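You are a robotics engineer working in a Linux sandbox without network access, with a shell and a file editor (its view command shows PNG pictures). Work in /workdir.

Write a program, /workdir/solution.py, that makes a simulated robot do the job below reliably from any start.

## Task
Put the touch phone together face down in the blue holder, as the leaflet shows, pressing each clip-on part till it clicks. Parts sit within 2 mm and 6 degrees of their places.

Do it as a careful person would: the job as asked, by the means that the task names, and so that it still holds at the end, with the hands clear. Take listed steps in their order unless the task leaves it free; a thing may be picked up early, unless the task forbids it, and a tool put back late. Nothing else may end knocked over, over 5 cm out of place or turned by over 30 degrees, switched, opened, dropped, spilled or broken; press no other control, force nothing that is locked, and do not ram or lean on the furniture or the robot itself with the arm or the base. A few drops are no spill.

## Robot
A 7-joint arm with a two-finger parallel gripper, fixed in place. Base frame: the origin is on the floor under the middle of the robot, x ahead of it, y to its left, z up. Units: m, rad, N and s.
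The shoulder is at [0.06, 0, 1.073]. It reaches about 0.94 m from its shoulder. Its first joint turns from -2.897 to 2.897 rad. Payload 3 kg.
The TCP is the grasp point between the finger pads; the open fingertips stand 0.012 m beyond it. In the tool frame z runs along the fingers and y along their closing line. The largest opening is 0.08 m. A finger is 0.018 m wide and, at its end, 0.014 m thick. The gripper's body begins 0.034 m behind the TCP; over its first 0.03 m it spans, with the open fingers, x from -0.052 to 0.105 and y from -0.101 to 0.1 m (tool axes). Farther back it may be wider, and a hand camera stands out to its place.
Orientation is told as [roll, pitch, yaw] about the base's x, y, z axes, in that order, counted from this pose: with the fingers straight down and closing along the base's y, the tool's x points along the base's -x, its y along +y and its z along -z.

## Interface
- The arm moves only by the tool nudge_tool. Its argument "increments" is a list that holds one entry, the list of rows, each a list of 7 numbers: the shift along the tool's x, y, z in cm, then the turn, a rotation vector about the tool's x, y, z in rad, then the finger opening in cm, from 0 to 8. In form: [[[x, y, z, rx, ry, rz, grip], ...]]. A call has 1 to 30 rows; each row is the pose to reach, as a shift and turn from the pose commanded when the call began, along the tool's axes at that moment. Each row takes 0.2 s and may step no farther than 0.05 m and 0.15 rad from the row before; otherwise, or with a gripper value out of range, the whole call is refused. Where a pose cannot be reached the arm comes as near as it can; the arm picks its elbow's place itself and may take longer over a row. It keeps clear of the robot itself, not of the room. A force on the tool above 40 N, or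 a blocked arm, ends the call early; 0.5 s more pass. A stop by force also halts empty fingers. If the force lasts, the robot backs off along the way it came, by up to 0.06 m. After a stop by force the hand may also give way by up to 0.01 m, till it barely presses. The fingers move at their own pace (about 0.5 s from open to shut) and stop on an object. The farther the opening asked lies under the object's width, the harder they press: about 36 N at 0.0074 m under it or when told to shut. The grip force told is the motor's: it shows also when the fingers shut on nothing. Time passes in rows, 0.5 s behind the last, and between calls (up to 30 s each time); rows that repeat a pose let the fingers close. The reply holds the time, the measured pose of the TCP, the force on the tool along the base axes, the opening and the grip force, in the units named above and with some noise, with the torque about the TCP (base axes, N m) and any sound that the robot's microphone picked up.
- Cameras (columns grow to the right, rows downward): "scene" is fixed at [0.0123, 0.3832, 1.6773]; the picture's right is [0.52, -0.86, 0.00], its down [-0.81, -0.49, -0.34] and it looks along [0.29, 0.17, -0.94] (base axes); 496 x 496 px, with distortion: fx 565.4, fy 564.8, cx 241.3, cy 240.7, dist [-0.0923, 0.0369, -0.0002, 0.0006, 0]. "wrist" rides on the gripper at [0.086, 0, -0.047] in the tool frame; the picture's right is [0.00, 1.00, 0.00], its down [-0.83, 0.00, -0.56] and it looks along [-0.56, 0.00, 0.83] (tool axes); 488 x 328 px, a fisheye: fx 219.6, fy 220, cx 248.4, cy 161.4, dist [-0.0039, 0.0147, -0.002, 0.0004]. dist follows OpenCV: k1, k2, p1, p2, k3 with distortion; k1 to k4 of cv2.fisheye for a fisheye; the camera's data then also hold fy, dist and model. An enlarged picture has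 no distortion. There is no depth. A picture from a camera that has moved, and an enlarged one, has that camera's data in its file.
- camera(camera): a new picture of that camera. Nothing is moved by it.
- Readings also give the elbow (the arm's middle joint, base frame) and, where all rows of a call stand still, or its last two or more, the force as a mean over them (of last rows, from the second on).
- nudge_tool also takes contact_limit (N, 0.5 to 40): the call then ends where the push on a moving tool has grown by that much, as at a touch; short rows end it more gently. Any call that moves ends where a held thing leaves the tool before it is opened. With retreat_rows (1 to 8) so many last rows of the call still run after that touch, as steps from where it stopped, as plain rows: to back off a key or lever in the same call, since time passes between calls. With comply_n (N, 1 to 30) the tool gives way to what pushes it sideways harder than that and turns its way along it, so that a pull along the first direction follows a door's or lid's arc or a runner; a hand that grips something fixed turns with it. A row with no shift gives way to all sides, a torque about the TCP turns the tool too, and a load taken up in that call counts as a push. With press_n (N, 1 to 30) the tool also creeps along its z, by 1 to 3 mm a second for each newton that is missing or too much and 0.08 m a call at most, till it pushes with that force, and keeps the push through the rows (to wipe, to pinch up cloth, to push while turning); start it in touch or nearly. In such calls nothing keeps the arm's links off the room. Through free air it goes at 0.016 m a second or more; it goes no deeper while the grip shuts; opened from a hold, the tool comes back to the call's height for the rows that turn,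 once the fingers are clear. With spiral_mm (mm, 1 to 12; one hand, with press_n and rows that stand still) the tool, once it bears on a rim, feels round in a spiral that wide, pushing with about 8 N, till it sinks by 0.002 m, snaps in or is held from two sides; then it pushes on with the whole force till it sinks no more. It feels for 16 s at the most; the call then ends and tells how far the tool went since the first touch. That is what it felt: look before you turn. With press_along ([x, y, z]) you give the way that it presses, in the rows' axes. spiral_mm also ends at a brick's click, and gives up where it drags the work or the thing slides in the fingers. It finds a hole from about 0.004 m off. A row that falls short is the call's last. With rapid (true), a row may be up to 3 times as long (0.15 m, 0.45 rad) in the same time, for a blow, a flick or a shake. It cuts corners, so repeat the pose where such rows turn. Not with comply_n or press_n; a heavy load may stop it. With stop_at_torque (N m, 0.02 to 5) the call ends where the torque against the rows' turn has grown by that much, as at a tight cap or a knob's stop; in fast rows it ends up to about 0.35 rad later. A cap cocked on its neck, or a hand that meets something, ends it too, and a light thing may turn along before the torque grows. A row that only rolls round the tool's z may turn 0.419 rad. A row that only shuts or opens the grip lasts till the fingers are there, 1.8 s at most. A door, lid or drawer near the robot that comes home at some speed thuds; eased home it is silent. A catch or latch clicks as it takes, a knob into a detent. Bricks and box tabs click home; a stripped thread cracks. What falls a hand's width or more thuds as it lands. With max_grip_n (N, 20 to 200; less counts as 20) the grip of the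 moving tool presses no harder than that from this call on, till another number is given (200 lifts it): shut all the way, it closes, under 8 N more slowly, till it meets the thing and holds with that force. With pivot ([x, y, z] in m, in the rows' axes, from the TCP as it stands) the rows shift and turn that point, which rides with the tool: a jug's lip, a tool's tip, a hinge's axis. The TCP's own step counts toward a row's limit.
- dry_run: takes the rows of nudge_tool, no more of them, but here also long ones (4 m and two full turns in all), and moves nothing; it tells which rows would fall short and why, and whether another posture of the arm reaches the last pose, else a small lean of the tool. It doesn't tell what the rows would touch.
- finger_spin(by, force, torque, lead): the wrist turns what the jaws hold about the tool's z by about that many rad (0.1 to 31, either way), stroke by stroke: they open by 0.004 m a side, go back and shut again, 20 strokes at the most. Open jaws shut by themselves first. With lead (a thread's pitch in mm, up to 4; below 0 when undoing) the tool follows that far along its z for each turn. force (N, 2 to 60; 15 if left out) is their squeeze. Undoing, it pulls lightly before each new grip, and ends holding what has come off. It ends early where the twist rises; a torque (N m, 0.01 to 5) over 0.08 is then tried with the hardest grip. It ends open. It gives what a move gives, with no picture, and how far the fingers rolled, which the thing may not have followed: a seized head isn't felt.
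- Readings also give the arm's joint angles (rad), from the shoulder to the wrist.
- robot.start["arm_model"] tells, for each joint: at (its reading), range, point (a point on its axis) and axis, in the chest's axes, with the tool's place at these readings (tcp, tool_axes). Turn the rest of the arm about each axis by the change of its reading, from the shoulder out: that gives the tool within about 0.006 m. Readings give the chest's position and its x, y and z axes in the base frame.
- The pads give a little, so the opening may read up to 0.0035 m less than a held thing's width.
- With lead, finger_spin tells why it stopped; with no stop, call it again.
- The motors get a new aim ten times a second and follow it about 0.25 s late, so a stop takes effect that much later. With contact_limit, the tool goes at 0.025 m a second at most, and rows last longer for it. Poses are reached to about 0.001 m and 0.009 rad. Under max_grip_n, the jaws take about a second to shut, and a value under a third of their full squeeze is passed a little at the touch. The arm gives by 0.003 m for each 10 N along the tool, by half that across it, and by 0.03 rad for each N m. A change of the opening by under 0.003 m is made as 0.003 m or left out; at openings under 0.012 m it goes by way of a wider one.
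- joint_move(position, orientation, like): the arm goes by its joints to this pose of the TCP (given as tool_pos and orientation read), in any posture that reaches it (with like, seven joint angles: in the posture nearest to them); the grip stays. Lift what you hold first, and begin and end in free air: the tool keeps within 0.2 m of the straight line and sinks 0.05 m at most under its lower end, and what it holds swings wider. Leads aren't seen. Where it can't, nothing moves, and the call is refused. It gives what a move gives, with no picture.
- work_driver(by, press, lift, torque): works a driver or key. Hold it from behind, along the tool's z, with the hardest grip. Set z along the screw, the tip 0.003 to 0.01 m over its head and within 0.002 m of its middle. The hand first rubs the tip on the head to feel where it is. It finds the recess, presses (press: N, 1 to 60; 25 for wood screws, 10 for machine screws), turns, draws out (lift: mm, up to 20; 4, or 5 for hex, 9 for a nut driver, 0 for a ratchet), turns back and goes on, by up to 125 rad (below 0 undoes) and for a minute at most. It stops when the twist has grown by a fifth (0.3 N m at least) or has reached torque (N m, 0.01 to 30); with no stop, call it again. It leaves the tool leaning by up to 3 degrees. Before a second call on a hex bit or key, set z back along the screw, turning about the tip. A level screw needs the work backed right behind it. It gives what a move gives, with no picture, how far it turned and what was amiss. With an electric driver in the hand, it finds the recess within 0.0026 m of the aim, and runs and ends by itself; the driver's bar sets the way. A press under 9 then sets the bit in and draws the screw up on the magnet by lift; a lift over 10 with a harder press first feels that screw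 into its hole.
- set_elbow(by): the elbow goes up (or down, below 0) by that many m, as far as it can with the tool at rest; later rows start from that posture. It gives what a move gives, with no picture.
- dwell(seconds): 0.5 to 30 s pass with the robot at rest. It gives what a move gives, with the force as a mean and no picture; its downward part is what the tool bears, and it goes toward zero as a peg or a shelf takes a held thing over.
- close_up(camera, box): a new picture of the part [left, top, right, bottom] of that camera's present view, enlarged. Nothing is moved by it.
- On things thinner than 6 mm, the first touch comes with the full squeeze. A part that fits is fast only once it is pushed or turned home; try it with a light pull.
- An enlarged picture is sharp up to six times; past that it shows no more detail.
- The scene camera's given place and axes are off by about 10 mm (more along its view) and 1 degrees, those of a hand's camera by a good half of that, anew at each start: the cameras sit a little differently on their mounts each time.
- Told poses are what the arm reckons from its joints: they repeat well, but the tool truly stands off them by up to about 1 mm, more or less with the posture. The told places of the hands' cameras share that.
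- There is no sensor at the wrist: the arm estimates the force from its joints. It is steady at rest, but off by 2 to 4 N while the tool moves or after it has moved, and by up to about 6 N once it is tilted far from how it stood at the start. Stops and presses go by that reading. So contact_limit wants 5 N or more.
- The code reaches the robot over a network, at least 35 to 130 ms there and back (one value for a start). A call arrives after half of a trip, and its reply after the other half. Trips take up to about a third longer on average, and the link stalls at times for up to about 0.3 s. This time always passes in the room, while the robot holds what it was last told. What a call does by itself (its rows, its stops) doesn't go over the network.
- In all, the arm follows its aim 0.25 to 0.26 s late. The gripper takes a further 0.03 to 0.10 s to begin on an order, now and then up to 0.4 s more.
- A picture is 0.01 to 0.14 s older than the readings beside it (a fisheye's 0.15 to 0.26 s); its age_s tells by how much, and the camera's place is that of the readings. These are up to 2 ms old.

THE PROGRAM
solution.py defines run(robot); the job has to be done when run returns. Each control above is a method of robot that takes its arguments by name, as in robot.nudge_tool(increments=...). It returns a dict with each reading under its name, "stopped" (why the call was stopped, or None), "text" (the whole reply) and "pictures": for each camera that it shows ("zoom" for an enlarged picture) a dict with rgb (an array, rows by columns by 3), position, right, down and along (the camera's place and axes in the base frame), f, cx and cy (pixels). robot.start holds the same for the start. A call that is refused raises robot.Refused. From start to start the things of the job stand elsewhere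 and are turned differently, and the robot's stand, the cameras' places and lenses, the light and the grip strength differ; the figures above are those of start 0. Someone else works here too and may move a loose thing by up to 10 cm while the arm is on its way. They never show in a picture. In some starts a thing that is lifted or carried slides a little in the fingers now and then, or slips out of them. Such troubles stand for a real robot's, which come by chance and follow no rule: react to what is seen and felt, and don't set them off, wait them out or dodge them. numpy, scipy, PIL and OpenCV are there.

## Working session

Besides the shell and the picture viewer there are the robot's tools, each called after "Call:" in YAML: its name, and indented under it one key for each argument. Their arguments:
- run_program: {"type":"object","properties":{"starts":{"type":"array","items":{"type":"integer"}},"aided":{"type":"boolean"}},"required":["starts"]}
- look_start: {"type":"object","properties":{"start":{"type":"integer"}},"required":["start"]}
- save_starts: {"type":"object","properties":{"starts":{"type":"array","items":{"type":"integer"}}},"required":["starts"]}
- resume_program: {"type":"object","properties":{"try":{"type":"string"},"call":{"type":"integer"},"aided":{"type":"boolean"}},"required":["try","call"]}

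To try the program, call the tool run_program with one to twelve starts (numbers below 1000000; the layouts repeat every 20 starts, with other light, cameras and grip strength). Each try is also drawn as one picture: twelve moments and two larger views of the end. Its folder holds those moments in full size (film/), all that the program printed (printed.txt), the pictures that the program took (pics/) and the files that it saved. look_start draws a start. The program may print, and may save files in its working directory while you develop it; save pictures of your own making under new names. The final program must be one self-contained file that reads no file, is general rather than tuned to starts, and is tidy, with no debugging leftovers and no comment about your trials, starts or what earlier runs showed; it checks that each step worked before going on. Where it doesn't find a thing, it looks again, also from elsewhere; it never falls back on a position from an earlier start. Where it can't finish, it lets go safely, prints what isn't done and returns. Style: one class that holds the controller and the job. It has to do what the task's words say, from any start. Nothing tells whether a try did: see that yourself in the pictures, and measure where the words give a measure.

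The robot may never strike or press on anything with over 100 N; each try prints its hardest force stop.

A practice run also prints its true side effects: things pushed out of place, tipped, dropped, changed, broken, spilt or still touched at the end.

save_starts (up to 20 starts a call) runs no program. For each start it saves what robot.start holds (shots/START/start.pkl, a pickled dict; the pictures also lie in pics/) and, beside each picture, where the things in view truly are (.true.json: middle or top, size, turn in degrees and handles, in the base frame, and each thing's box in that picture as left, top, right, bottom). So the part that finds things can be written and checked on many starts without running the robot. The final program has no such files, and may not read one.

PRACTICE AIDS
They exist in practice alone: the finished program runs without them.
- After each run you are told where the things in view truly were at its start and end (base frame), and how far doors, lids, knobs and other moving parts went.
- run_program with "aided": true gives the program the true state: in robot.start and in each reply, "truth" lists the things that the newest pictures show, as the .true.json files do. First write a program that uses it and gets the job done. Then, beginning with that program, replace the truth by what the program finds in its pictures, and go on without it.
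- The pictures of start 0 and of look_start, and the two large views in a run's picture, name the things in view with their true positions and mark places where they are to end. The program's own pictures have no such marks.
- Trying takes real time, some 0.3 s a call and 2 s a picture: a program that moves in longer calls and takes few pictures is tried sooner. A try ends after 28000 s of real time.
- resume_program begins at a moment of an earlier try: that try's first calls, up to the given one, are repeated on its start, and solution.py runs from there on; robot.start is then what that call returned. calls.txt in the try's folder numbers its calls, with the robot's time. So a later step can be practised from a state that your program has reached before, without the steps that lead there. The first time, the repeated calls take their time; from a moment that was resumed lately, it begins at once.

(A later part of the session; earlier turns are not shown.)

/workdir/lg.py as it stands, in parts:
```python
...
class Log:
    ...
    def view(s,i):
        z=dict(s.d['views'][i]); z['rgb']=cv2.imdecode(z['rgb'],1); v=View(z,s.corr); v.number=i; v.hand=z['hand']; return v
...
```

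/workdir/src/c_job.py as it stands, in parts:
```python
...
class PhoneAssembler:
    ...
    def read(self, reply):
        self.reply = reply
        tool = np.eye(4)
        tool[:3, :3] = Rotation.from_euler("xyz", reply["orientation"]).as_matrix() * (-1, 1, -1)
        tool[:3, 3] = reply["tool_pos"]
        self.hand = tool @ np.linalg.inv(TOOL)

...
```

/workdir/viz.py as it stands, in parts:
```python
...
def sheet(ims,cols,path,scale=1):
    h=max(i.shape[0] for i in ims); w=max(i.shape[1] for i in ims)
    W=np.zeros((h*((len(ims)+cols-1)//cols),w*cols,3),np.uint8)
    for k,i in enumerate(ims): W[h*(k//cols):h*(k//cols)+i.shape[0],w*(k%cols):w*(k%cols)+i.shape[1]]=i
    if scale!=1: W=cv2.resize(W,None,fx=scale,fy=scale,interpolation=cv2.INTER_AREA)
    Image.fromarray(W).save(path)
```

```bash
cd /workdir && cat src/a_models.py && cat src/z_dev.py
```

```text
"""Puts the touch phone together, face down in the blue holder, in the leaflet's order.

Every part is found by the edges of its outline and markings. The hand camera is first
calibrated on the holder; each part is then measured where it lies, again in the fingers,
and once more in its seat. Poses are 4x4 matrices in the base frame, in m. A part's frame
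lies in the middle of its underside, with x toward the earpiece end; its drawing is in mm.
"""
import copy
import itertools
from dataclasses import dataclass

import cv2
import numpy as np
from scipy.spatial.transform import Rotation

MM = 0.001
UP = np.array([0, 0, 1.0])
EDGE_NOISE = 0.2   # mm, of one edge point
SHAKE = 0.001      # rad, of the hand camera's told pose
COLOURS = {
    "wood": (150, 112, 62), "table": (150, 150, 145), "blue": (48, 72, 110),
    "rose": (185, 130, 105), "cream": (190, 180, 155), "glass": (135, 133, 130),
    "black": (40, 40, 40), "white": (200, 200, 190), "orange": (175, 95, 25),
    "laminate": (50, 68, 92), "gold": (200, 170, 80), "silver": (165, 163, 150),
    "teal": (35, 115, 85), "red": (165, 55, 45), "yellow": (190, 150, 25),
    "green": (50, 115, 60), "amber": (185, 140, 55), "lens": (35, 50, 110),
}


def box(length, width, x=0.0, y=0.0, corner=0.4, sides="nesw"):
    """The straight sides of a rectangle, anticlockwise, less `corner` at both ends."""
    a, b = length / 2, width / 2
    lines = {"s": (corner - a, -b, a - corner, -b), "e": (a, corner - b, a, b - corner),
             "n": (a - corner, b, corner - a, b), "w": (-a, b - corner, -a, corner - b)}
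    return [np.add(lines[side], (x, y, x, y)) for side in sides]


def disc(radius, x=0.0, y=0.0):
    """Short tangents all round a circle, anticlockwise."""
    turns = np.linspace(0, 2 * np.pi, 12 if radius < 2 else 24, endpoint=False)
    return [np.array([x + radius * c + 0.1 * s, y + radius * s - 0.1 * c,
                      x + radius * c - 0.1 * s, y + radius * s + 0.1 * c])
            for c, s in zip(np.cos(turns), np.sin(turns))]


def mark(lines, height, inside, outside=None, wall=0.0, bevel=0.0, glossy=False):
    """An edge between two colours; outside None is whatever the part lies on.

    `wall` is the height of a step that drops outward (above 0) or inward (below 0), `bevel`
    the radius that rounds it. On a glossy face, reflections may change the colour.
    """
    return lines, height, inside, outside, wall, bevel, glossy


def tone(colours):
    return np.log(np.asarray(colours, np.float32) + 12)


class Drawing:
    """Sample points along a thing's edges, with their normals and colours."""

    def __init__(self, spacing, *marks):
        rows, self.inside = [], []
        for index, (lines, height, inside, outside, wall, bevel, glossy) in enumerate(marks):
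            self.inside.append(inside)
            step = tone(COLOURS[outside or "wood"]) - tone(COLOURS[inside])
            for x0, y0, x1, y1 in lines:
                length = np.hypot(x1 - x0, y1 - y0)
                count = max(1, round(length / spacing))
                for t in (np.arange(count) + 0.5) / count:
                    rows.append([x0 + t * (x1 - x0), y0 + t * (y1 - y0), height,
                                 (y1 - y0) / length, (x0 - x1) / length, 0, wall, bevel, index,
                                 outside is None or glossy, *(step / np.linalg.norm(step))])
        rows = np.array(rows, float)
        self.points, self.normals = rows[:, :3] * MM, rows[:, 3:6]
        self.wall, self.bevel, self.mark = rows[:, 6] * MM, rows[:, 7] * MM, rows[:, 8].astype(int)
        self.any_colour, self.contrast = rows[:, 9] > 0, rows[:, 10:13]
        self.height = float(np.median(self.points[:, 2]))
        self.radius = float(np.linalg.norm(self.points[:, :2], axis=1).max())

    def seen_from(self, eye):
        """The sample points, moved round their bevels to where an eye at that place sees them."""
        sight = eye - self.points
        tilt = np.arctan2(-np.sum(sight * self.normals, axis=1), sight[:, 2])[:, None]
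        return self.points + self.bevel[:, None] * (
            (np.cos(tilt) - 1) * self.normals + (np.sin(tilt) - 1) * UP)

    def spread_out(self, count):
        """About `count` of the sample points, as many from each mark."""
        groups = [np.flatnonzero(self.mark == index) for index in np.unique(self.mark)]
        share = (np.arange(count // len(groups)) + 0.5) / (count // len(groups))
        return np.concatenate([group[(share * len(group)).astype(int)] for group in groups])

    def without(self, hidden):
        """A copy that lacks the sample points marked as hidden."""
        other = copy.copy(self)
        for name in ("points", "normals", "wall", "bevel", "mark", "any_colour", "contrast"):
            setattr(other, name, getattr(self, name)[~hidden])
        return other


DRAWINGS = {
    "holder": Drawing(
        2.0,
        mark(box(136, 84, corner=4, sides="ns") + box(136, 24, 0, 26, sides="ew")
             + box(136, 24, 0, -26, sides="ew"), 0, "blue", "table", 18, 2.25),
        mark([(45.95, 5.4, 45.95, -5.4), (46.76, -5.49, 53.24, -0.61),
              (53.24, 0.61, 46.76, 5.49)] * 3, 0, "yellow", "blue")),
    "stand": Drawing(2.0, mark(box(79.8, 35.6, corner=1), 0, "black", "wood", 10)),
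    "touch panel": Drawing(
        2.0,
        mark(box(111.9, 58, corner=10), 4.5, "rose", None, 4.5),
        mark(box(67.9, 46), 1.3, "glass", "cream", glossy=True),
        mark(box(5, 12, 45.9) * 3, 1.3, "black", "cream")),
    "display module": Drawing(
        2.0,
        mark(box(73, 49.6), 3.0, "white", None, 3.0),
        mark(box(13.9, 30, -28.95, sides="nes"), 2.9, "orange", "white")),
    "home button": Drawing(
        0.8,
        mark(box(8, 18, corner=1), 3.0, "amber", None, 3.0, 0.4),
        mark(disc(1.63) * 3, 3.0, "black", "amber")),
    "earpiece": Drawing(
        0.8,
        mark(box(6, 15, corner=0.7), 3.0, "black", None, 3.0, 0.2),
        mark(box(3.7, 10.1), 3.0, "white", "black")),
    "main board": Drawing(
        2.0,
        mark(box(104, 49.8, corner=7), 1.2, "laminate", None, 1.2),
        mark(box(26.05, 20.05, -2), 1.2, "gold", "laminate"),
        mark(box(23.9, 17.9, -2), 1.2, "laminate", "gold"),
        mark(box(13.1, 15, 22, -8.9), 2.1, "silver", "laminate", 1.0),
        mark(box(5.9, 14, -44.05, 4), 2.1, "silver", "laminate", 1.0),
        mark([line for y in (-4, -8, -12) for line in box(4.1, 2.5, 36, y)],
             1.2, "gold", "laminate")),
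    "camera": Drawing(
        0.6,
        mark(box(9, 9, corner=0.7), 5.0, "black", None, 5.0),
        mark(disc(1.63) * 3, 7.1, "lens", "black", glossy=True)),
    "shield can": Drawing(
        1.0,
        mark(box(23.9, 17.95, corner=0.6), 2.3, "silver", None, 2.3, 0.3),
        mark([line for x in (-7, 0, 7) for y in (-4, 4) for line in disc(0.6, x, y)],
             2.3, "black", "silver")),
    "inner frame": Drawing(
        2.0,
        mark(box(111.9, 58, corner=10), 5.5, "rose", None, 5.5),
        mark(box(15.6, 26, 24, -11, sides="ew") + box(15.6, 12, 24, 15, sides="ew"),
             6.1, "black", "cream", 1.6),
        mark(box(6.1, 6.1, 24, -11.05) + box(6.1, 6.1, 24, 14.95), 6.1, "gold", "black"),
        mark(box(46, 35, -12, sides="nsw"), 4.5, "glass", "cream", glossy=True),
        mark(box(11.9, 11.9, 44, 7.9), 4.5, "black", "cream", -0.2)),
    "coin motor": Drawing(
        0.8,
        mark(disc(5.02), 3.3, "silver", None, 3.3),
        mark(disc(3.83), 3.3, "green", "silver")),
    "ringer": Drawing(
        1.0,
        mark(box(10, 22, corner=0.8), 3.8, "black", None, 3.8, 0.4),
        mark(box(7.3, 17.1), 3.8, "red", "black")),
    "memory card": Drawing(
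        0.8,
        mark(box(15, 6.4, 0, -2.3, sides="esw"), 1.1, "black", None, 1.1),
        mark(box(15, 4.4, 0, 3.3, sides="new"), 1.1, "red", None, 1.1),
        mark(box(15, 4.4, 0, 3.3, sides="s"), 1.1, "red", "black")),
    "sim card": Drawing(
        1.0,
        mark([(-7.1, -12.5, 7.1, -12.5), (7.5, -12.1, 7.5, 7.6), (2.6, 12.5, -7.1, 12.5),
              (-7.5, 12.1, -7.5, -12.1)], 0.85, "yellow", None, 0.85),
        mark([(7.1, 8.45, 3.5, 12.05)] * 3, 0.85, "yellow", "black")),
    "battery": Drawing(
        1.5,
        mark([(-23.4, -18.9, 19.6, -18.9), (19.6, 18.9, -23.4, 18.9), (-24.4, 18, -24.4, -18)],
             4.7, "teal", None, 4.7, 0.4),
        mark(box(24.5, 9.25, -7.3, -10.55), 4.7, "white", "teal"),
        mark([(20.45, -18, 20.45, 18)], 4.7, "teal", "black"),
        mark([line for y in (-9, 0, 9) for line in box(3.2, 3.7, 22.9, y, sides="ns")],
             4.7, "gold", "black")),
    "back cover": Drawing(
        2.0,
        mark(box(111.9, 58, corner=10), 5.3, "rose", None, 5.3),
        mark(disc(5.4, 44, 8), 5.3, "white", "rose", glossy=True),
        mark(disc(3.7, 44, 8), 5.3, "black", "white"),
        mark(box(6.9, 16, -45.95, sides="ew") * 2, 5.3, "black", "rose")),
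}
HOLDER = DRAWINGS["holder"]

import pickle, time, traceback
np.set_printoptions(suppress=True, precision=2, linewidth=200)


RESUME = None


class Spy:
    def __init__(self, robot, job):
        self.robot, self.job, self.start, self.Refused, self.calls = robot, job, robot.start, robot.Refused, 0

    def __getattr__(self, name):
        def call(**kw):
            self.calls += 1
            reply = getattr(self.robot, name)(**kw)
            if name != "close_up":
                rows = kw.get("increments", [[[]]])[0]
                print("c%d" % self.calls, name, len(rows), np.round(rows[-1], 3), {k: v for k, v in kw.items() if k != "increments"},
                      "STOP=", reply.get("stopped"), "|", " | ".join(l for l in reply["text"].split("\n") if not l.startswith(("chest", "elbow", "truth")))[:900], file=self.job.replies, flush=True)
            self.job.heard(name, reply)
            return reply
        return call


class Dev(PhoneAssembler):
    def __init__(self, robot):
        self.out, self.replies = open("out.txt", "w"), open("replies.txt", "w")
        self.log, self.fits, self.truth, self.current = [], [], {}, None
        super().__init__(Spy(robot, self))
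        self.heard("start", robot.start)

    def heard(self, name, reply):
        for t in reply.get("truth") or []:
            new = np.r_[np.array(t.get("centre", t.get("top"))) * 1000, t.get("yaw") or 0]
            old = self.truth.get(t["name"])
            if old is not None and np.abs(new - old).max() > 2.5 and not (self.current and self.current in t["name"]):
                self.note("MOVED", t["name"], old, new)
            if old is None or np.abs(new - old).max() > 2.5:
                self.truth[t["name"]] = new
            if self.current and self.current in t["name"] and "rest" not in t["name"] and getattr(self, "held", None) is not None and name == "close_up":
                self.note("truth-in-hand", apply(np.linalg.inv(self.hand), new[:3] / 1000) * 1000)
        if name == "nudge_tool":
            extra = [line[:60] for line in reply["text"].split("\n") if line.startswith("heard") or (
                line.startswith("stopped") and "as much as was asked" not in line)]
            if extra:
                self.note("REPLY", extra)

    def fit_part(self, part):
        self.current = {"back cover": "cover"}.get(part.name, part.name)
        self.note("=====", part.name)
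        keep = "aim unsure opening fisheye mount correction level placed stands pulled".split()
        pickle.dump({k: getattr(self, k) for k in keep}, open("state_%d.pkl" % self.robot.calls, "wb"))
        super().fit_part(part)

    def snap(self, spot, radius):
        view = super().snap(spot, radius)
        view.number = len(self.log)
        self.log.append(dict(view.lens, hand=self.hand, opening=self.reply["grip_width"], call=self.robot.calls,
                             rgb=cv2.imencode(".jpg", view.lens["rgb"], [cv2.IMWRITE_JPEG_QUALITY, 96,
                                              cv2.IMWRITE_JPEG_SAMPLING_FACTOR, cv2.IMWRITE_JPEG_SAMPLING_FACTOR_444])[1]))
        return view

    def note(self, *words):
        out = []
        for w in words:
            if isinstance(w, Fit):
                numbers = [e.view.number for e in w.found]
                self.fits.append((words[0], words[1] if isinstance(words[1], str) else "holder", w.place, numbers))
                w = "q=%.2f w=%.2f fit#%d v%d" % (w.quality, w.weakest, len(self.fits) - 1, numbers[0])
            elif isinstance(w, str) and "tool_pos" in w:
                w = "F%s" % self.reply["ft_force"]
            elif isinstance(w, (float, np.floating)):
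                w = "%.4f" % w if abs(w) < 0.1 or words[0] == "level" else "%.2f" % w
            out.append(str(w))
        print("c%d" % self.robot.calls, *out, file=self.out, flush=True)


def run(robot):
    job = Dev(robot)
    try:
        if RESUME:
            job.__dict__.update(pickle.load(open(RESUME[0], "rb")))
            for part in PARTS[RESUME[1]:RESUME[2]]:
                job.fit_part(part)
            job.tidy_up()
        else:
            job.do_job()
        job.note("DONE")
    except Exception:
        job.note("FAILED", traceback.format_exc()[-400:].replace("\n", " | "))
        print(traceback.format_exc()[-80:])
    job.out.close()
    pickle.dump(dict(views=job.log, fits=job.fits, correction=job.correction, placed=job.placed),
                open("log.pkl", "wb"))
```

```bash
cd /workdir && ls && ls runs 2>/dev/null | head -30; ls start0/pics; cat st.py; cat lg.py; cat t6.py; cat t15.py
```

```text
__pycache__
ba0.py
build.sh
c7.npy
camlib.py
d16.npy
devlib.py
job.py
kin.py
lg.py
meas.py
mont.py
pics
runs
shots
solution.py
src
st.py
start0
t10.py
t11.py
t12.py
t13.py
t14.py
t15.py
t2.py
t3.py
t4.py
t5.py
t6.py
t7.py
t8.py
t9.py
t_fit.py
t_hold0.py
viz.py
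002_start0
003_start16
004_start16
005_start16
006_start19
007_start16
008_start16
009_start0
009_start1
009_start19
009_start5
010_start19
011_start0
012_start14
012_start18
012_start19
012_start2
012_start3
012_start4
012_start5
012_start6
012_start7
012_start8
000_scene.json
000_scene.png
000_wrist.json
000_wrist.png
import re,sys,glob,numpy as np,collections
np.set_printoptions(precision=2,suppress=True,linewidth=170)
R=collections.defaultdict(list)
for f in sorted(glob.glob('runs/%03d_*/out.txt'%int(sys.argv[1]))):
    n=0; prev=None
    for l in open(f):
        w=l.split()
        if len(w)<3: continue
        m=re.search(r'\[([^\]]*)\]',l)
        name=' '.join(x for x in w[2:4] if x[0].isalpha() and x not in('True','False'))
        if w[1]=='gripped': n=0
        if w[1] in('held','match','lowered','base','seated') and m:
            v=[float(x) for x in m.group(1).replace(',',' ').split()]
            q=re.search(r'q=([\d.]+)',l); 
            key=w[1]
            if key=='held': n+=1; key+=str(n)
            if key=='match': key='insp' if prev=='lowered' else 'lying'
            R[key,name].append(v+([float(q.group(1))] if q else []))
        if w[1] not in('MOVED','drift','REPLY','settle','truth-in-hand'): prev=w[1]
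for kind in sys.argv[2:]:
    for (k,n),v in R.items():
        if k==kind:
            v=np.array(v); med=np.median(v,0); mad=1.48*np.median(abs(v-med),0)
            print('%-7s %-14s %2d'%(k,n,len(v)),med,mad[:3],'max',abs(v[:,:3]).max(0),'minq %.2f'%v[:,-1].min())
import pickle,sys,time,glob
exec(open('/workdir/src/a_models.py').read()+open('/workdir/src/b_vision.py').read()+open('/workdir/src/c_job.py').read()); exec(open('/workdir/viz.py').read())
np.set_printoptions(suppress=True,precision=2,linewidth=190)
class Log:
    def __init__(s,run):
        run=str(run).split(":"); s.dir=glob.glob("/workdir/runs/%03d_*%s"%(int(run[0]),"start"+run[1] if len(run)>1 else ""))[0]
        s.d=pickle.load(open(s.dir+'/log.pkl','rb')); s.corr=s.d['correction']; s.fits=s.d['fits']; s.placed=s.d['placed']
    def view(s,i):
        z=dict(s.d['views'][i]); z['rgb']=cv2.imdecode(z['rgb'],1); v=View(z,s.corr); v.number=i; v.hand=z['hand']; return v
    def views(s,l): return [s.view(i) for i in l]
def residuals(D,f):
    """rows: mark, nx, ny, tilt, outward offset mm, view, px, py"""
    out=[]
    for k,e in enumerate(f.found):
        P=apply(f.place,e.points); N=D.normals[e.index]@f.place[:3,:3].T
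        g=np.sum((e.view.project(P+N*MM)-e.view.project(P))*e.across,axis=1)
        r=-e.misfit(f.place,e.view.frame)/g; s=e.view.frame[:3,3]-P
        t=np.arctan2(-np.sum(s*N,1),s[:,2])
        out.append(np.c_[D.mark[e.index],D.normals[e.index,:2],t,r,np.full(len(r),k),D.points[e.index,:2]*1000])
    return np.vstack(out)
exec(open('lg.py').read())
ims=[]
for a in sys.argv[1:]:
    if ':' in a: G=Log(a); tag=a; continue
    k=int(a)
    w,n,pl,vs=G.fits[k]; V=G.views(vs)
    if w=='held':
        pass
    f=Fit(pl,0,0,[find_edges(DRAWINGS[n],v,pl,.4*MM) for v in V])
    o=overlay(DRAWINGS[n],f,1)
    for i in o: cv2.putText(i,'%s %d %s %s'%(tag,k,w,n),(4,16),0,.55,(255,255,0),1)
    ims+=o
sheet(ims,4 if len(ims)>9 else 3,'pics/o.png',.8 if len(ims)>9 else 1)
exec(open('lg.py').read())
import collections
P={p.name:p for p in PARTS}
R=collections.defaultdict(list); S=collections.defaultdict(list)
def inhand(part,held,eye):
    D=DRAWINGS[part.name]
    x,y,_=apply(held,D.points).T
    D=D.without((np.abs(y)>(part.width/2-0.9)*MM)&(np.abs(x)<0.025))
    e=apply(np.linalg.inv(held),eye)
    facing=(D.mark==0)&(np.sum(D.normals*(e-D.points),1)>0.02)
    D.points=D.points-np.outer(facing*D.wall,UP); D.wall=D.wall*~facing; D.bevel=D.bevel*~facing
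    return D
for st in (5,19,18,14,2,3,4,6,8):
    G=Log('12:%d'%st)
    mounts=[between(np.linalg.inv(G.view(0).hand)@G.view(0).told,np.linalg.inv(G.d['views'][i]['hand'])@View(dict(G.d['views'][i],rgb=np.zeros((1,1,3)))).told) for i in range(len(G.d['views']))]
    mount=np.linalg.inv(G.view(0).hand)@G.view(0).told@twist(np.median(mounts,0))
    for k in range(len(G.fits)-1):
        a,b=G.fits[k],G.fits[k+1]
        if a[0]=='held' and b[0]=='held':
            part=P[a[1]]; va,vb=G.view(a[3][0]),G.view(b[3][0])
            held=np.linalg.inv(va.hand)@a[2]
            for v in (va,vb): v.frame=mount@G.corr
            D=inhand(part,held,va.frame[:3,3]); order=[0,1,2,3,4,5] if part.turn==0 else [1,0,2,4,3,5]
            sp=np.array([5*MM,.4*MM,5*MM,.005,.01,.01])[order]
            fa=fit(D,[va],held,sp,reach=.6*MM); fb=fit(D,[vb],held,sp,reach=.6*MM)
            d=(fb.place-fa.place)[:3,3]*1000; da=(fa.place-held)[:3,3]*1000
            cell=(0.6 if D.radius>0.025 else 0.3)*MM
            half=np.array([6*MM,0])[order[:2]]
            sc,near=scan(D,[vb],held,half,[0],cell)[0]; s0=scan(D,[vb],held,np.array([cell,0])[order[:2]],[0],cell)[0][0]
            sl=[scan(D,[vb],pose(x=x*MM)@held,np.array([cell,0])[order[:2]],[0],cell)[0][0] for x in(-3,-1.5,1.5,3)]
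            R[part.name].append([d[0],d[2],da[0],da[2],fa.quality,fb.quality,sc-s0,s0,s0-max(sl)])
for n,v in R.items():
    v=np.array(v); print(n,'\n  dx',v[:,0],'abs1 x',v[:,2],'\n  q2',v[:,5],'gain',v[:,6],'margin',v[:,8])
```

View /workdir/start0/pics/000_scene.png

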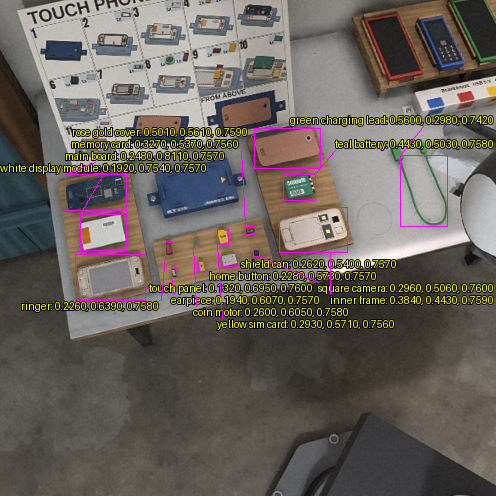

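```bash
cd /workdir && for s in 5 3 6; do echo "#### $s"; grep -E "=====|gripped|held|TROUBLE|REPLY|FAILED|touched|lowered|truth-in" runs/012_start$s/out.txt | grep -v "snap" | cut -c1-170 | awk '/=====/{h=$0; n=0; buf=""; t=0} {buf=buf"\n"$0} /TROUBLE|FAILED/{t=1; print buf; buf=""}' | head -50; done
```

```text
#### 5

c66 ===== display module
c89 gripped display module 0.0491 17.20 [-0.4, -0.7, -0.8] [ 0.21  0.   -0.71]
c92 truth-in-hand [-0.53 -0.21 -1.2 ]
c92 held display module 0.0491 0.74 [ 0.11  0.07 -0.29  0.1   1.4   0.75] q=1.00 w=1.00 fit#10 v34
c94 truth-in-hand [ 0.1  -0.42 -1.  ]
c94 held display module 0.0491 0.70 [-0.16 -0.01 -0.14 -0.68 -2.36 -0.33] q=1.00 w=1.00 fit#11 v35
c95 REPLY ['stopped in row 4: the held thing left the tool; the commande']
c95 TROUBLE the display module met something over its seat [-0.29 -0.05  9.91  5.    4.   -1.38]

c131 gripped display module 0.0567 18.60 [-2.8, -1.7, 0.6] [ 0.16  0.   -0.29]
c131 TROUBLE the display module was not lifted [  0.29   0.49   2.21  -3.03  -2.96 -23.38]

c149 gripped display module 0.0564 18.00 [-0.5, -1.1, 0.7] [-0.18  0.   -0.69]
c149 TROUBLE the display module was not lifted [-177.8   -56.88    0.22   19.02   -1.81   19.65]

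c150 REPLY ['stopped in row 8: the held thing left the tool; the commande']
c165 gripped display module 0.0564 17.50 [0.6, 0.0, -0.5] [-0.15  0.   -0.97]
c165 TROUBLE the display module was not lifted [-176.86  -54.28    0.61   12.      1.99   -1.38]

c182 gripped display module 0.0564 17.80 [-0.6, -0.8, 0.4] [-0.17  0.   -0.82]
c182 TROUBLE the display module was not lifted [-177.75  -57.01    0.32   14.     -0.04   -6.37]

c199 gripped display module 0.0566 17.10 [-0.8, -0.5, 0.1] [-0.52  0.   -0.62]
c199 TROUBLE the display module was not lifted [-177.1   -56.39    0.41    7.03    4.96  -11.39]

c203 FAILED n |     job.do_job() |     ~~~~~~~~~~^^ |   File "solution.py", line 1037, in do_job |     self.fit_part(part) |     ~~~~~~~~~~~~~^^^^^^ |   File "solution.py
#### 3

c378 ===== memory card
c390 gripped memory card 0.0101 21.90 [-0.6, 0.5, 0.9] [0.26 0.   0.96]
c391 REPLY ['stopped in row 3: the held thing left the tool; the commande']
c391 TROUBLE the memory card was not lifted [  71.96 -105.17    0.85   -2.      0.01   -5.81]

c405 touched [-0.28  0.31  8.6   0.15 -2.23 -1.56]
c405 TROUBLE the fingers found no room beside the memory card [  73.31 -114.14   -2.02   -8.69   77.16  -33.41]

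c419 touched [-0.05  0.39  8.97 -3.48 -1.86  1.78]
c419 TROUBLE the fingers found no room beside the memory card [  72.84 -118.65   -1.82   -1.07   75.02  -24.72]

c433 touched [-0.14  0.35  8.33  0.15 -1.02  1.16]
c433 TROUBLE the fingers found no room beside the memory card [  72.45 -117.92   -2.61  -11.24   84.1   -17.29]

c447 touched [ 0.28  0.19  8.48 -6.83 -1.37  0.77]
c447 TROUBLE the fingers found no room beside the memory card [  71.71 -125.85   -2.23  -12.44   52.4   -59.43]

c461 touched [ 0.47  0.05  8.03 -0.47 -0.2  -1.48]
c461 TROUBLE the fingers found no room beside the memory card [  71.4  -130.52   -2.44   -7.59   49.45  -97.54]

c463 FAILED  run |     job.do_job() |     ~~~~~~~~~~^^ |   File "solution.py", line 1037, in do_job |     self.fit_part(part) |     ~~~~~~~~~~~~~^^^^^^ |   File "solution
#### 6

c118 ===== earpiece
c129 gripped earpiece 0.0051 19.20 [-1.9, 0.0, -0.9] [ 0.2   0.   -1.23]
c132 truth-in-hand [ 0.28 -0.25 -0.6 ]
c132 held earpiece 0.0051 0.73 [-0.09 -0.33 -0.02 -3.01 -0.02 -0.68] q=1.00 w=1.00 fit#18 v47
c134 truth-in-hand [ 0.4  -0.9  -0.89]
c134 held earpiece 0.0051 0.64 [-0.01  0.04  0.01  1.45  0.19 -0.79] q=1.00 w=1.00 fit#19 v48
c138 lowered earpiece False [-0.24 -0.38  5.65  1.82 -1.56  2.13] 0.70 [-1.1, 0.3, 0.1]
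c156 touched [   -0.09     0.37     8.18    -3.09     1.34 -1568.01]
c156 TROUBLE the fingers found no room beside the earpiece [   44.51     0.87    10.57   220.62  -268.46 -1639.57]

c398 ===== sim card
c409 gripped sim card 0.0240 18.10 [-0.4, -0.5, 0.3] [0.15 0.   0.71]
c410 REPLY ['stopped in row 3: the force on the tool passed its limit at ']
c410 TROUBLE the sim card was not lifted [  46.25 -117.35   -0.7     4.      0.22  108.23]

c426 touched [ 0.31 -0.22 -0.3  -3.86 -0.91  0.41]
c427 REPLY ['stopped in row 2: the force on the tool passed its limit at ']
c427 gripped sim card 0.0122 0.10 [-2.3, 0.1, 1.6] [-0.31  0.    0.3 ]
c427 TROUBLE the sim card was not lifted [  47.31 -122.91   -0.9     0.09   -4.     45.23]

c444 REPLY ['stopped in row 3: the held thing left the tool; the commande']
c444 gripped sim card 0.0042 0.10 [-3.1, 0.7, -0.1] [0.31 0.   0.98]
c444 TROUBLE the sim card was not lifted [  46.41 -122.75   -0.9     2.      0.05   45.23]

c461 gripped sim card 0.0240 18.10 [-0.6, 1.5, 0.6] [0.08 0.   0.7 ]
c462 REPLY ['stopped in row 3: the held thing left the tool; the commande']
c462 TROUBLE the sim card was not lifted [  46.8  -121.39    2.      8.96    2.16   35.23]

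c480 gripped sim card 0.0240 17.80 [-1.9, 0.3, 2.7] [-0.04  0.    0.82]
c481 REPLY ['stopped in row 3: the held thing left the tool; the commande']
c481 TROUBLE the sim card was not lifted [  46.95 -119.08    1.4     7.06   -4.91   24.25]

c498 gripped sim card 0.0240 17.50 [-3.5, 0.4, 1.5] [-0.3   0.    0.62]
c499 REPLY ['stopped in row 3: the held thing left the tool; the commande']
c499 TROUBLE the sim card was not lifted [  47.07 -115.6     1.7     2.01   -3.99    5.24]

c503 FAILED  in run |     job.do_job() |     ~~~~~~~~~~^^ |   File "solution.py", line 1037, in do_job |     self.fit_part(part) |     ~~~~~~~~~~~~~^^^^^^ |   File "solut
```

```bash
cd /workdir && python3 st.py 12 held1 held2 insp lying lowered seated base; sed -n 1,12p runs/012_start7/replies.txt | cut -c1-700
```

```text
held1   touch panel     9 [ 0.12  0.02 -0.15 -0.14  0.93 -0.47  0.81] [0.13 0.09 0.1 ] max [0.35 0.17 0.38] minq 0.78
held1   display module  9 [ 0.31  0.   -0.14 -1.45  1.64 -1.36  1.  ] [0.3  0.1  0.16] max [0.57 0.1  0.29] minq 0.89
held1   home button     8 [-0.03  0.28  0.   -7.67 -0.01 -0.01  1.  ] [0.1  0.24 0.  ] max [0.12 0.47 0.02] minq 0.91
held1   earpiece        8 [-0.05 -0.28 -0.02 -3.78 -0.01 -0.22  1.  ] [0.13 0.35 0.01] max [0.17 0.83 0.05] minq 1.00
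held1   main board      8 [ 0.12  0.04  0.02 -0.38  0.77 -0.45  0.99] [0.12 0.06 0.16] max [0.83 0.13 0.52] minq 0.74
held1   camera         10 [ 0.07  0.02  0.   -0.02  2.92  0.06  0.84] [0.21 0.14 0.01] max [0.54 0.2  0.03] minq 0.37
held1   shield can      8 [-0.09 -0.01  0.01  1.46 -0.04 -0.69  1.  ] [0.11 0.06 0.01] max [0.59 0.09 0.07] minq 1.00
held1   inner frame    10 [ 0.14  0.03 -0.04 -0.88  1.37 -0.91  0.97] [0.24 0.14 0.14] max [0.91 0.19 0.21] minq 0.95
held1   coin motor      9 [-0.02  0.08  0.    1.34 -0.01  0.    1.  ] [0.09 0.53 0.04] max [0.16 1.81 0.13] minq 0.58
held1   ringer          7 [-0.03  0.05 -0.01  0.78 -0.17 -0.04  0.65] [0.09 0.12 0.01] max [0.13 0.39 0.03] minq 0.48
held1   memory card     7 [ 0.28 -0.05 -0.01  0.07 -0.21 -0.52  1.  ] [0.25 0.09 0.  ] max [2.74 0.11 0.12] minq 0.81
held1   sim card        5 [ 0.05 -0.04 -0.01 -0.16 -0.82 -0.53  1.  ] [0.41 0.04 0.  ] max [0.61 0.2  0.02] minq 0.78
held1   battery         5 [ 0.21 -0.05  0.01 -2.28 -1.3   1.75  1.  ] [0.18 0.1  0.07] max [0.36 0.15 0.06] minq 1.00
held1   back cover      4 [-0.18  0.01 -0.1   1.04  1.6  -0.46  0.99] [0.12 0.04 0.01] max [0.33 0.08 0.11] minq 0.99
held2   touch panel     9 [ 0.06  0.02 -0.04  0.05 -0.56 -0.23  0.84] [0.01 0.01 0.04] max [0.1 0.1 0.1] minq 0.73
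held2   display module  9 [-0.02 -0.01 -0.05 -0.6  -1.19  0.44  1.  ] [0.09 0.03 0.06] max [1.62 0.04 0.14] minq 0.74
held2   home button     8 [ 0.   -0.01  0.   -2.53 -0.05  0.22  1.  ] [0.01 0.03 0.  ] max [0.02 0.05 0.02] minq 0.89
held2   earpiece        8 [-0.01  0.   -0.01 -2.4   0.   -0.21  1.  ] [0.01 0.03 0.01] max [0.03 0.1  0.02] minq 1.00
held2   main board      8 [ 0.07  0.01  0.04 -0.01 -1.23  0.    0.98] [0.01 0.02 0.02] max [0.07 0.03 0.26] minq 0.92
held2   camera          9 [-0.01  0.    0.    0.06  2.07  0.19  0.84] [0.04 0.01 0.  ] max [1.52 0.76 0.05] minq 0.42
held2   shield can      8 [ 0.02  0.01  0.01  0.68  0.98 -0.21  0.97] [0.04 0.01 0.01] max [0.08 0.04 0.04] minq 0.92
held2   inner frame    10 [ 0.02  0.   -0.02  0.    0.01 -0.14  0.96] [0.02 0.01 0.04] max [4.04 0.73 0.1 ] minq 0.65
held2   coin motor      9 [ 0.   -0.02  0.01  0.74  0.    0.    0.97] [0.03 0.01 0.01] max [0.06 0.36 0.05] minq 0.68
held2   ringer          7 [ 0.   -0.01 -0.01 -1.39 -0.08 -0.96  0.58] [0.04 0.06 0.01] max [0.08 0.12 0.02] minq 0.52
held2   memory card     6 [ 0.06  0.    0.    0.   -0.07 -0.06  1.  ] [0.06 0.02 0.  ] max [0.12 0.02 0.  ] minq 1.00
held2   sim card        5 [ 0.03 -0.04  0.   -0.2  -0.4  -0.66  1.  ] [0.06 0.04 0.  ] max [0.07 0.1  0.01] minq 1.00
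held2   battery         5 [ 0.   -0.01  0.01 -0.5   0.06  0.15  1.  ] [0.04 0.01 0.04] max [0.04 0.03 0.04] minq 1.00
held2   back cover      4 [ 0.01  0.   -0.01 -0.04 -0.27  0.14  1.  ] [0.01 0.01 0.01] max [0.04 0.05 0.05] minq 0.96
insp    touch panel     9 [-0.2   0.13  0.05  0.66  0.37  0.1   0.98] [0.16 0.16 0.13] max [0.46 0.47 0.32] minq 0.95
insp    display module  8 [-0.11  0.01 -0.23  2.03 -7.29 -1.13  0.93] [0.13 0.12 0.24] max [0.66 0.26 0.58] minq 0.88
insp    home button     8 [ -0.06  -0.18  -0.07 -15.48  -7.42  -4.08   0.91] [0.5  0.49 0.21] max [0.79 0.72 0.47] minq 0.76
insp    earpiece        8 [  0.15   0.04   0.12 -13.18  -6.68  -0.04   0.98] [0.38 0.75 0.51] max [1.4  1.15 0.84] minq 0.74
insp    main board      8 [-0.14  0.11  0.06  2.02 -1.27 -1.76  0.95] [0.21 0.07 0.15] max [0.39 0.34 0.34] minq 0.84
insp    camera          8 [-0.38  0.02  1.23 -0.98 14.57 -0.8   0.96] [0.68 0.19 0.47] max [0.88 0.41 1.69] minq 0.84
insp    shield can      8 [0.03 0.21 0.51 1.   0.84 1.05 0.98] [0.26 0.15 0.17] max [0.78 0.4  0.97] minq 0.91
insp    inner frame     9 [ 0.2  -0.06  1.15 -1.02 -1.28 -0.83  0.98] [0.16 0.43 0.19] max [0.58 0.61 1.41] minq 0.63
insp    coin motor      9 [-0.14  0.01  0.29 -7.71 -0.56  0.02  0.97] [0.22 0.56 0.33] max [0.32 2.73 0.86] minq 0.64
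insp    ringer          7 [-0.22 -0.19  0.13 -4.32 -6.83  1.05  0.99] [0.31 0.12 0.25] max [0.43 0.52 0.6 ] minq 0.80
insp    memory card     6 [ 0.28  0.01  1.25  0.22  1.78 -2.35  0.96] [0.39 0.33 0.47] max [0.58 0.38 1.74] minq 0.83
insp    sim card        5 [ 0.11  0.16  1.3   9.57 -6.31 -6.94  1.  ] [0.53 0.37 0.53] max [0.68 1.84 2.52] minq 0.80
insp    battery         5 [-0.01  0.25  1.42  1.1  -4.   -0.52  0.97] [0.28 0.06 0.3 ] max [0.22 0.29 1.65] minq 0.91
insp    back cover      4 [-0.04  0.03  1.16  4.59 -2.36 -1.48  0.99] [0.31 0.08 0.26] max [0.32 0.43 1.42] minq 0.89
lying   touch panel     9 [ 0.44 -0.2  -0.06 -0.27  0.57  0.    0.93] [0.75 0.61 0.19] max [0.95 1.77 0.26] minq 0.76
lying   display module 19 [ 0.12  0.12  0.18  0.76 -0.97 -0.71  0.94] [1.12 0.53 0.33] max [2.53 2.51 4.12] minq 0.73
lying   stand          27 [-0.12  0.18  0.91 -0.03  0.03 -0.23  0.85] [0.59 0.3  0.36] max [3.88 2.87 4.91] minq 0.44
lying   home button     8 [   0.01    0.18   -0.2    -0.36   -0.02 -103.81    0.92] [0.27 0.55 0.27] max [0.69 0.93 0.7 ] minq 0.87
lying   earpiece       10 [-0.03  0.42  0.16 -0.21  0.    0.23  1.  ] [0.86 0.38 0.53] max [1.74 1.05 5.82] minq 0.90
lying   main board     17 [ 0.22 -0.09  0.08  0.6  -1.06  0.72  0.95] [0.31 0.34 0.24] max [0.95 0.83 0.44] minq 0.66
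lying   camera         10 [ 0.47  0.26  0.26  0.01  0.12 -1.08  0.96] [0.55 0.75 0.28] max [1.51 1.21 1.37] minq 0.91
lying   shield can      9 [ 0.2  -0.17 -0.43  0.01 -0.75 -1.27  0.97] [0.46 0.27 0.16] max [0.99 0.85 0.7 ] minq 0.66
lying   inner frame    10 [ 0.14  0.03 -0.05 -0.34  0.04 -0.07  0.98] [0.43 0.33 0.24] max [1.16 3.26 8.83] minq 0.76
lying   coin motor     14 [ 0.18  0.09  0.35 -0.04  0.01  0.07  0.99] [0.5  0.51 0.98] max [ 5.03  5.2  12.49] minq 0.25
lying   ringer          7 [-0.4   0.4   0.15 -0.3   0.04 99.71  1.  ] [0.28 0.16 0.12] max [0.74 0.69 0.41] minq 1.00
lying   memory card    13 [ 0.13  0.05 -0.35  0.04  0.09 -3.83  0.97] [0.64 0.4  0.86] max [3.9  1.   7.91] minq 0.87
lying   sim card       13 [ -0.41   0.07   0.36   4.05  -0.45 -17.42   1.  ] [0.5  1.63 1.1 ] max [ 1.28  2.43 14.8 ] minq 0.96
lying   battery         5 [ 0.42 -0.5  -0.06  0.02 -0.13 -5.21  1.  ] [0.34 0.71 0.12] max [1.06 0.98 0.22] minq 0.99
lying   back cover      8 [-0.18  0.26 -0.06  0.59 -0.33 -1.47  1.  ] [0.72 0.3  0.16] max [1.3  0.79 0.2 ] minq 0.87
lowered touch panel     9 [-0.04  0.08  0.3   0.64  1.68  0.02] [0.07 0.13 0.28] max [0.43 0.46 1.32] minq -1.79
lowered display module  8 [ 0.14  0.03  2.5   1.55 -0.94 -0.48] [0.08 0.11 0.28] max [0.36 0.27 3.73] minq -5.76
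lowered home button     8 [-0.14 -0.17  5.38 -0.81  0.33 -0.41] [0.21 0.12 0.27] max [0.31 0.27 5.92] minq -5.81
lowered earpiece        8 [ 0.06  0.12  5.27  1.93 -1.17  0.31] [0.16 0.23 0.67] max [0.32 0.38 5.8 ] minq -3.46
lowered main board      8 [ 0.03  0.01  1.72  0.58 -1.25  1.11] [0.17 0.13 0.61] max [0.37 0.49 2.77] minq -5.37
lowered camera          8 [ 0.1   0.11  0.14  1.21  3.41 -0.24] [0.34 0.17 0.29] max [0.46 0.49 1.12] minq -3.49
lowered shield can      8 [ 0.07  0.23  0.03  0.7   0.17 -0.46] [0.43 0.1  0.41] max [0.5  0.46 0.67] minq -4.81
lowered inner frame     9 [ 0.17 -0.08  0.2   1.18 -0.02 -0.09] [0.12 0.18 0.46] max [0.5  0.85 0.69] minq -5.28
lowered coin motor      9 [0.09 0.   2.03 0.05 2.08 2.7 ] [0.36 0.04 0.37] max [0.4  0.32 2.57] minq 0.71
lowered ringer          7 [ 0.09  0.03  0.57  0.11 -2.24  0.13] [0.21 0.4  0.31] max [0.31 0.4  1.44] minq -4.27
lowered memory card     6 [-0.08 -0.03  1.31 -0.01 -2.22  0.49] [0.04 0.13 0.31] max [0.34 0.4  2.06] minq -2.97
lowered sim card        5 [-0.16  0.04  0.86 -1.31  0.14 -0.87] [0.1  0.36 0.3 ] max [0.61 0.5  1.27] minq -3.50
lowered battery         5 [-0.04  0.18  0.01  0.55 -2.33  1.22] [0.07 0.21 0.21] max [0.24 0.52 0.76] minq -0.70
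lowered back cover      4 [ 0.09  0.    0.07  1.08  0.36 -2.21] [0.14 0.2  0.44] max [0.26 0.25 0.73] minq -2.38
seated  touch panel     9 [0.28 0.26 0.29] [0.16 0.09 0.12] max [0.56 0.53 0.4 ] minq 0.07
seated  display module  8 [0.31 0.12 0.6 ] [0.22 0.13 0.31] max [0.68 0.65 1.06] minq 0.33
seated  home button     8 [0.47 0.55 0.34] [0.3  0.38 0.12] max [0.84 1.02 0.65] minq 0.14
seated  earpiece        9 [0.39 0.49 0.48] [0.33 0.27 0.38] max [1.91 1.44 0.98] minq 0.19
seated  main board      8 [0.26 0.23 0.24] [0.13 0.06 0.15] max [0.45 0.45 0.58] minq 0.11
seated  camera          8 [0.69 0.14 1.27] [0.17 0.12 0.58] max [0.84 0.32 1.78] minq 0.64
seated  shield can      8 [0.16 0.24 0.55] [0.18 0.1  0.21] max [0.78 0.4  1.04] minq 0.23
seated  inner frame     8 [0.3  0.27 1.27] [0.13 0.1  0.19] max [0.6  0.89 1.61] minq 1.05
seated  coin motor      8 [0.27 0.41 0.38] [0.08 0.33 0.32] max [0.33 2.27 1.65] minq 0.11
seated  ringer          7 [0.32 0.2  0.2 ] [0.07 0.09 0.19] max [0.51 0.51 0.69] minq 0.07
seated  memory card     6 [0.51 0.24 1.36] [0.1  0.22 0.54] max [0.59 0.44 1.97] minq 0.86
seated  sim card        6 [0.61 0.4  1.31] [0.15 0.37 0.54] max [1.39 2.01 3.05] minq 0.44
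seated  battery         5 [0.22 0.27 1.56] [0.03 0.03 0.41] max [0.24 0.29 1.84] minq 1.10
seated  back cover      4 [0.29 0.18 1.46] [0.1  0.07 0.2 ] max [0.39 0.67 1.62] minq 1.20
base    holder          9 [-0.08 -0.06 -0.04  0.13  0.79  0.02  1.  ] [0.13 0.12 0.07] max [0.39 0.45 0.21] minq 1.00
base    touch panel    49 [ 0.02 -0.02  0.    0.    0.03  0.    0.51] [0.28 0.21 0.13] max [0.96 0.97 0.51] minq 0.10
base    main board     18 [-0.05 -0.03 -0.06  0.12 -0.7   0.01  0.94] [0.27 0.24 0.07] max [0.74 0.65 0.25] minq 0.59
base    inner frame    53 [-0.05  0.04  0.   -0.01 -0.24 -0.21  0.95] [0.21 0.3  0.12] max [1.06 0.88 0.29] minq 0.54
c1 nudge_tool 22 [-43.6  33.9  15.8   0.    0.   -0.8   8. ] {} STOP= None | clock: 6.0 | tool_pos: [0.0039, 0.5138, 1.0092] | orientation: [-0.002, 0.002, 0.349] | ft_force: [-2.0, -0.4, -0.5] | ft_torque: [-0.05, -0.32, 0.07] | grip_width: 0.0801 | grip_force: 0.0 | joint angles: [-0.098, -1.412, 1.309, 2.143, 1.292, 1.703, 0.511] | out of reach, approached as far as the arm can: row 9 (row 9: the arm would meet the robot's body; short by 0.007 m and 0.017 rad) | joints allow a turn about the tool's z of: [1.571, 0.0]
c3 nudge_tool 22 [-28.05   7.71  21.85   0.    -0.    -2.11   0.  ] {} STOP= None | clock: 8.0 | tool_pos: [0.0038, 0.5136, 1.009] | orientation: [-0.002, 0.002, 0.349] | ft_force: [-0.8, -0.7, -0.4] | ft_torque: [-0.05, -0.24, 0.1] | grip_width: 0.0 | grip_force: 22.8 | joint angles: [-0.098, -1.412, 1.309, 2.145, 1.292, 1.702, 0.513] | out of reach, approached as far as the arm can: row 1 (row 1: the arm would meet the robot's body; short by 0.02 m and 0.122 rad) | joints allow a turn about the tool's z of: [1.571, 0.0]
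c4 nudge_tool 25 [-0.    0.    1.66 -0.    0.   -0.    0.  ] {'contact_limit': 6} STOP= None | clock: 13.6 | tool_pos: [0.0039, 0.5137, 0.9919] | orientation: [-0.004, 0.0, 0.349] | ft_force: [-0.5, 0.1, 0.5] | ft_torque: [-0.14, -0.14, 0.14] | grip_width: 0.0 | grip_force: 22.7 | joint angles: [-0.089, -1.419, 1.342, 2.162, 1.314, 1.676, 0.51] | joints allow a turn about the tool's z of: [1.571, -0.349]
c5 nudge_tool 25 [-0.    0.    1.66 -0.    0.   -0.    0.  ] {'contact_limit': 6} STOP= None | clock: 19.1 | tool_pos: [0.0038, 0.514, 0.9758] | orientation: [-0.002, 0.0, 0.349] | ft_force: [-0.7, -0.4, -0.3] | ft_torque: [0.03, -0.13, 0.17] | grip_width: 0.0 | grip_force: 22.3 | joint angles: [-0.086, -1.426, 1.374, 2.175, 1.339, 1.651, 0.51] | joints allow a turn about the tool's z of: [1.571, -0.524]
c6 nudge_tool 12 [-0.    0.    0.69 -0.    0.   -0.    0.  ] {'contact_limit': 6} STOP= None | clock: 22.1 | tool_pos: [0.0037, 0.5139, 0.9694] | orientation: [-0.002, 0.002, 0.349] | ft_force: [-0.1, 0.3, 0.0] | mean force: [-0.24, 0.39, 0.03] | ft_torque: [-0.09, -0.02, 0.0] | grip_width: 0.0 | grip_force: 22.8 | joint angles: [-0.086, -1.442, 1.382, 2.18, 1.354, 1.651, 0.506] | joints allow a turn about the tool's z of: [1.571, -0.524]
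```

```bash
cd /workdir && grep -nE "match (home|earpiece|coin|ringer|memory|sim)" runs/012_start14/out.txt | cut -c1-140; cat viz.py; cat > t16.py <<'E'
exec(open('lg.py').read())
G=Log(sys.argv[1])
ims=[np.ascontiguousarray(G.view(int(a)).rgb.astype(np.uint8)) for a in sys.argv[2:]]
for i,a in zip(ims,sys.argv[2:]): cv2.putText(i,a,(4,16),0,.55,(255,255,0),1)
sheet(ims,4 if len(ims)>9 else 3,'pics/o.png',.8 if len(ims)>9 else 1)
E
```

```text
42:c122 match home button 0.77 [   0.31    0.09   -0.41   -0.38   -0.07 -114.22] q=0.96 w=0.92 fit#14 v46
53:c140 match home button 0.67 [-0.79 -0.67  0.17 10.66  4.05 -7.04] q=0.76 w=0.59 fit#17 v50
58:c148 match earpiece 0.93 [ 0.02  0.7  -0.75 -0.03  0.02  4.02] q=1.00 w=1.00 fit#19 v54
68:c165 match earpiece 0.90 [ 0.03 -0.15 -0.35  3.06 -9.48 -1.89] q=0.99 w=0.98 fit#22 v58
163:c352 match coin motor 0.86 [ -0.12  -0.19  -0.47  -0.02  -0.02 149.83] q=1.00 w=1.00 fit#47 v117
174:c370 match coin motor 0.76 [  0.3   -0.65   0.82 -20.14  -5.2    0.49] q=0.88 w=0.83 fit#50 v121
179:c378 match ringer 0.83 [ -0.08   0.4    0.27  -0.34   0.03 103.97] q=1.00 w=1.00 fit#52 v125
191:c397 match ringer 0.83 [-0.43  0.31 -0.04  1.38 -6.83 -4.7 ] q=1.00 w=1.00 fit#55 v129
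196:c405 match memory card 0.83 [-3.9  -0.22 -0.08  0.06  0.06  1.63] q=0.91 w=0.79 fit#57 v133
206:c422 match memory card 0.75 [ 0.4   0.09  1.43 10.81  2.58 -1.49] q=0.97 w=0.96 fit#60 v137
214:c434 match sim card 0.88 [  -0.79    1.28   -0.12    0.64   -0.45 -129.19] q=1.00 w=1.00 fit#62 v141
224:c451 match sim card 0.85 [ 0.11 -0.09  1.66  9.45 -6.31 -0.48] q=1.00 w=1.00 fit#65 v145
from PIL import Image
def overlay(D,f,scale=2,which=None):
    out=[]
    for e in f.found:
        v=e.view; im=np.ascontiguousarray(np.clip(cv2.resize(v.rgb,None,fx=scale,fy=scale,interpolation=cv2.INTER_CUBIC)*1.2,0,255).astype(np.uint8))
        P=v.project(apply(f.place,D.points))
        for p,u in zip(P,e.expected):
            cv2.circle(im,tuple(int(round(((c+.5)*scale-.5)*16)) for c in p),18,(255,0,0) if u else (255,0,255),-1,cv2.LINE_AA,4)
        for p in e.pixels:
            cv2.circle(im,tuple(int(round(((c+.5)*scale-.5)*16)) for c in p),14,(0,255,0),-1,cv2.LINE_AA,4)
        out.append(im)
    return out
def sheet(ims,cols,path,scale=1):
    h=max(i.shape[0] for i in ims); w=max(i.shape[1] for i in ims)
    W=np.zeros((h*((len(ims)+cols-1)//cols),w*cols,3),np.uint8)
    for k,i in enumerate(ims): W[h*(k//cols):h*(k//cols)+i.shape[0],w*(k%cols):w*(k%cols)+i.shape[1]]=i
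    if scale!=1: W=cv2.resize(W,None,fx=scale,fy=scale,interpolation=cv2.INTER_AREA)
    Image.fromarray(W).save(path)
```

```bash
cd /workdir && python3 t16.py 12:14 46 47 50 51 59 122 130 138 146
```

```text
(no output)
```

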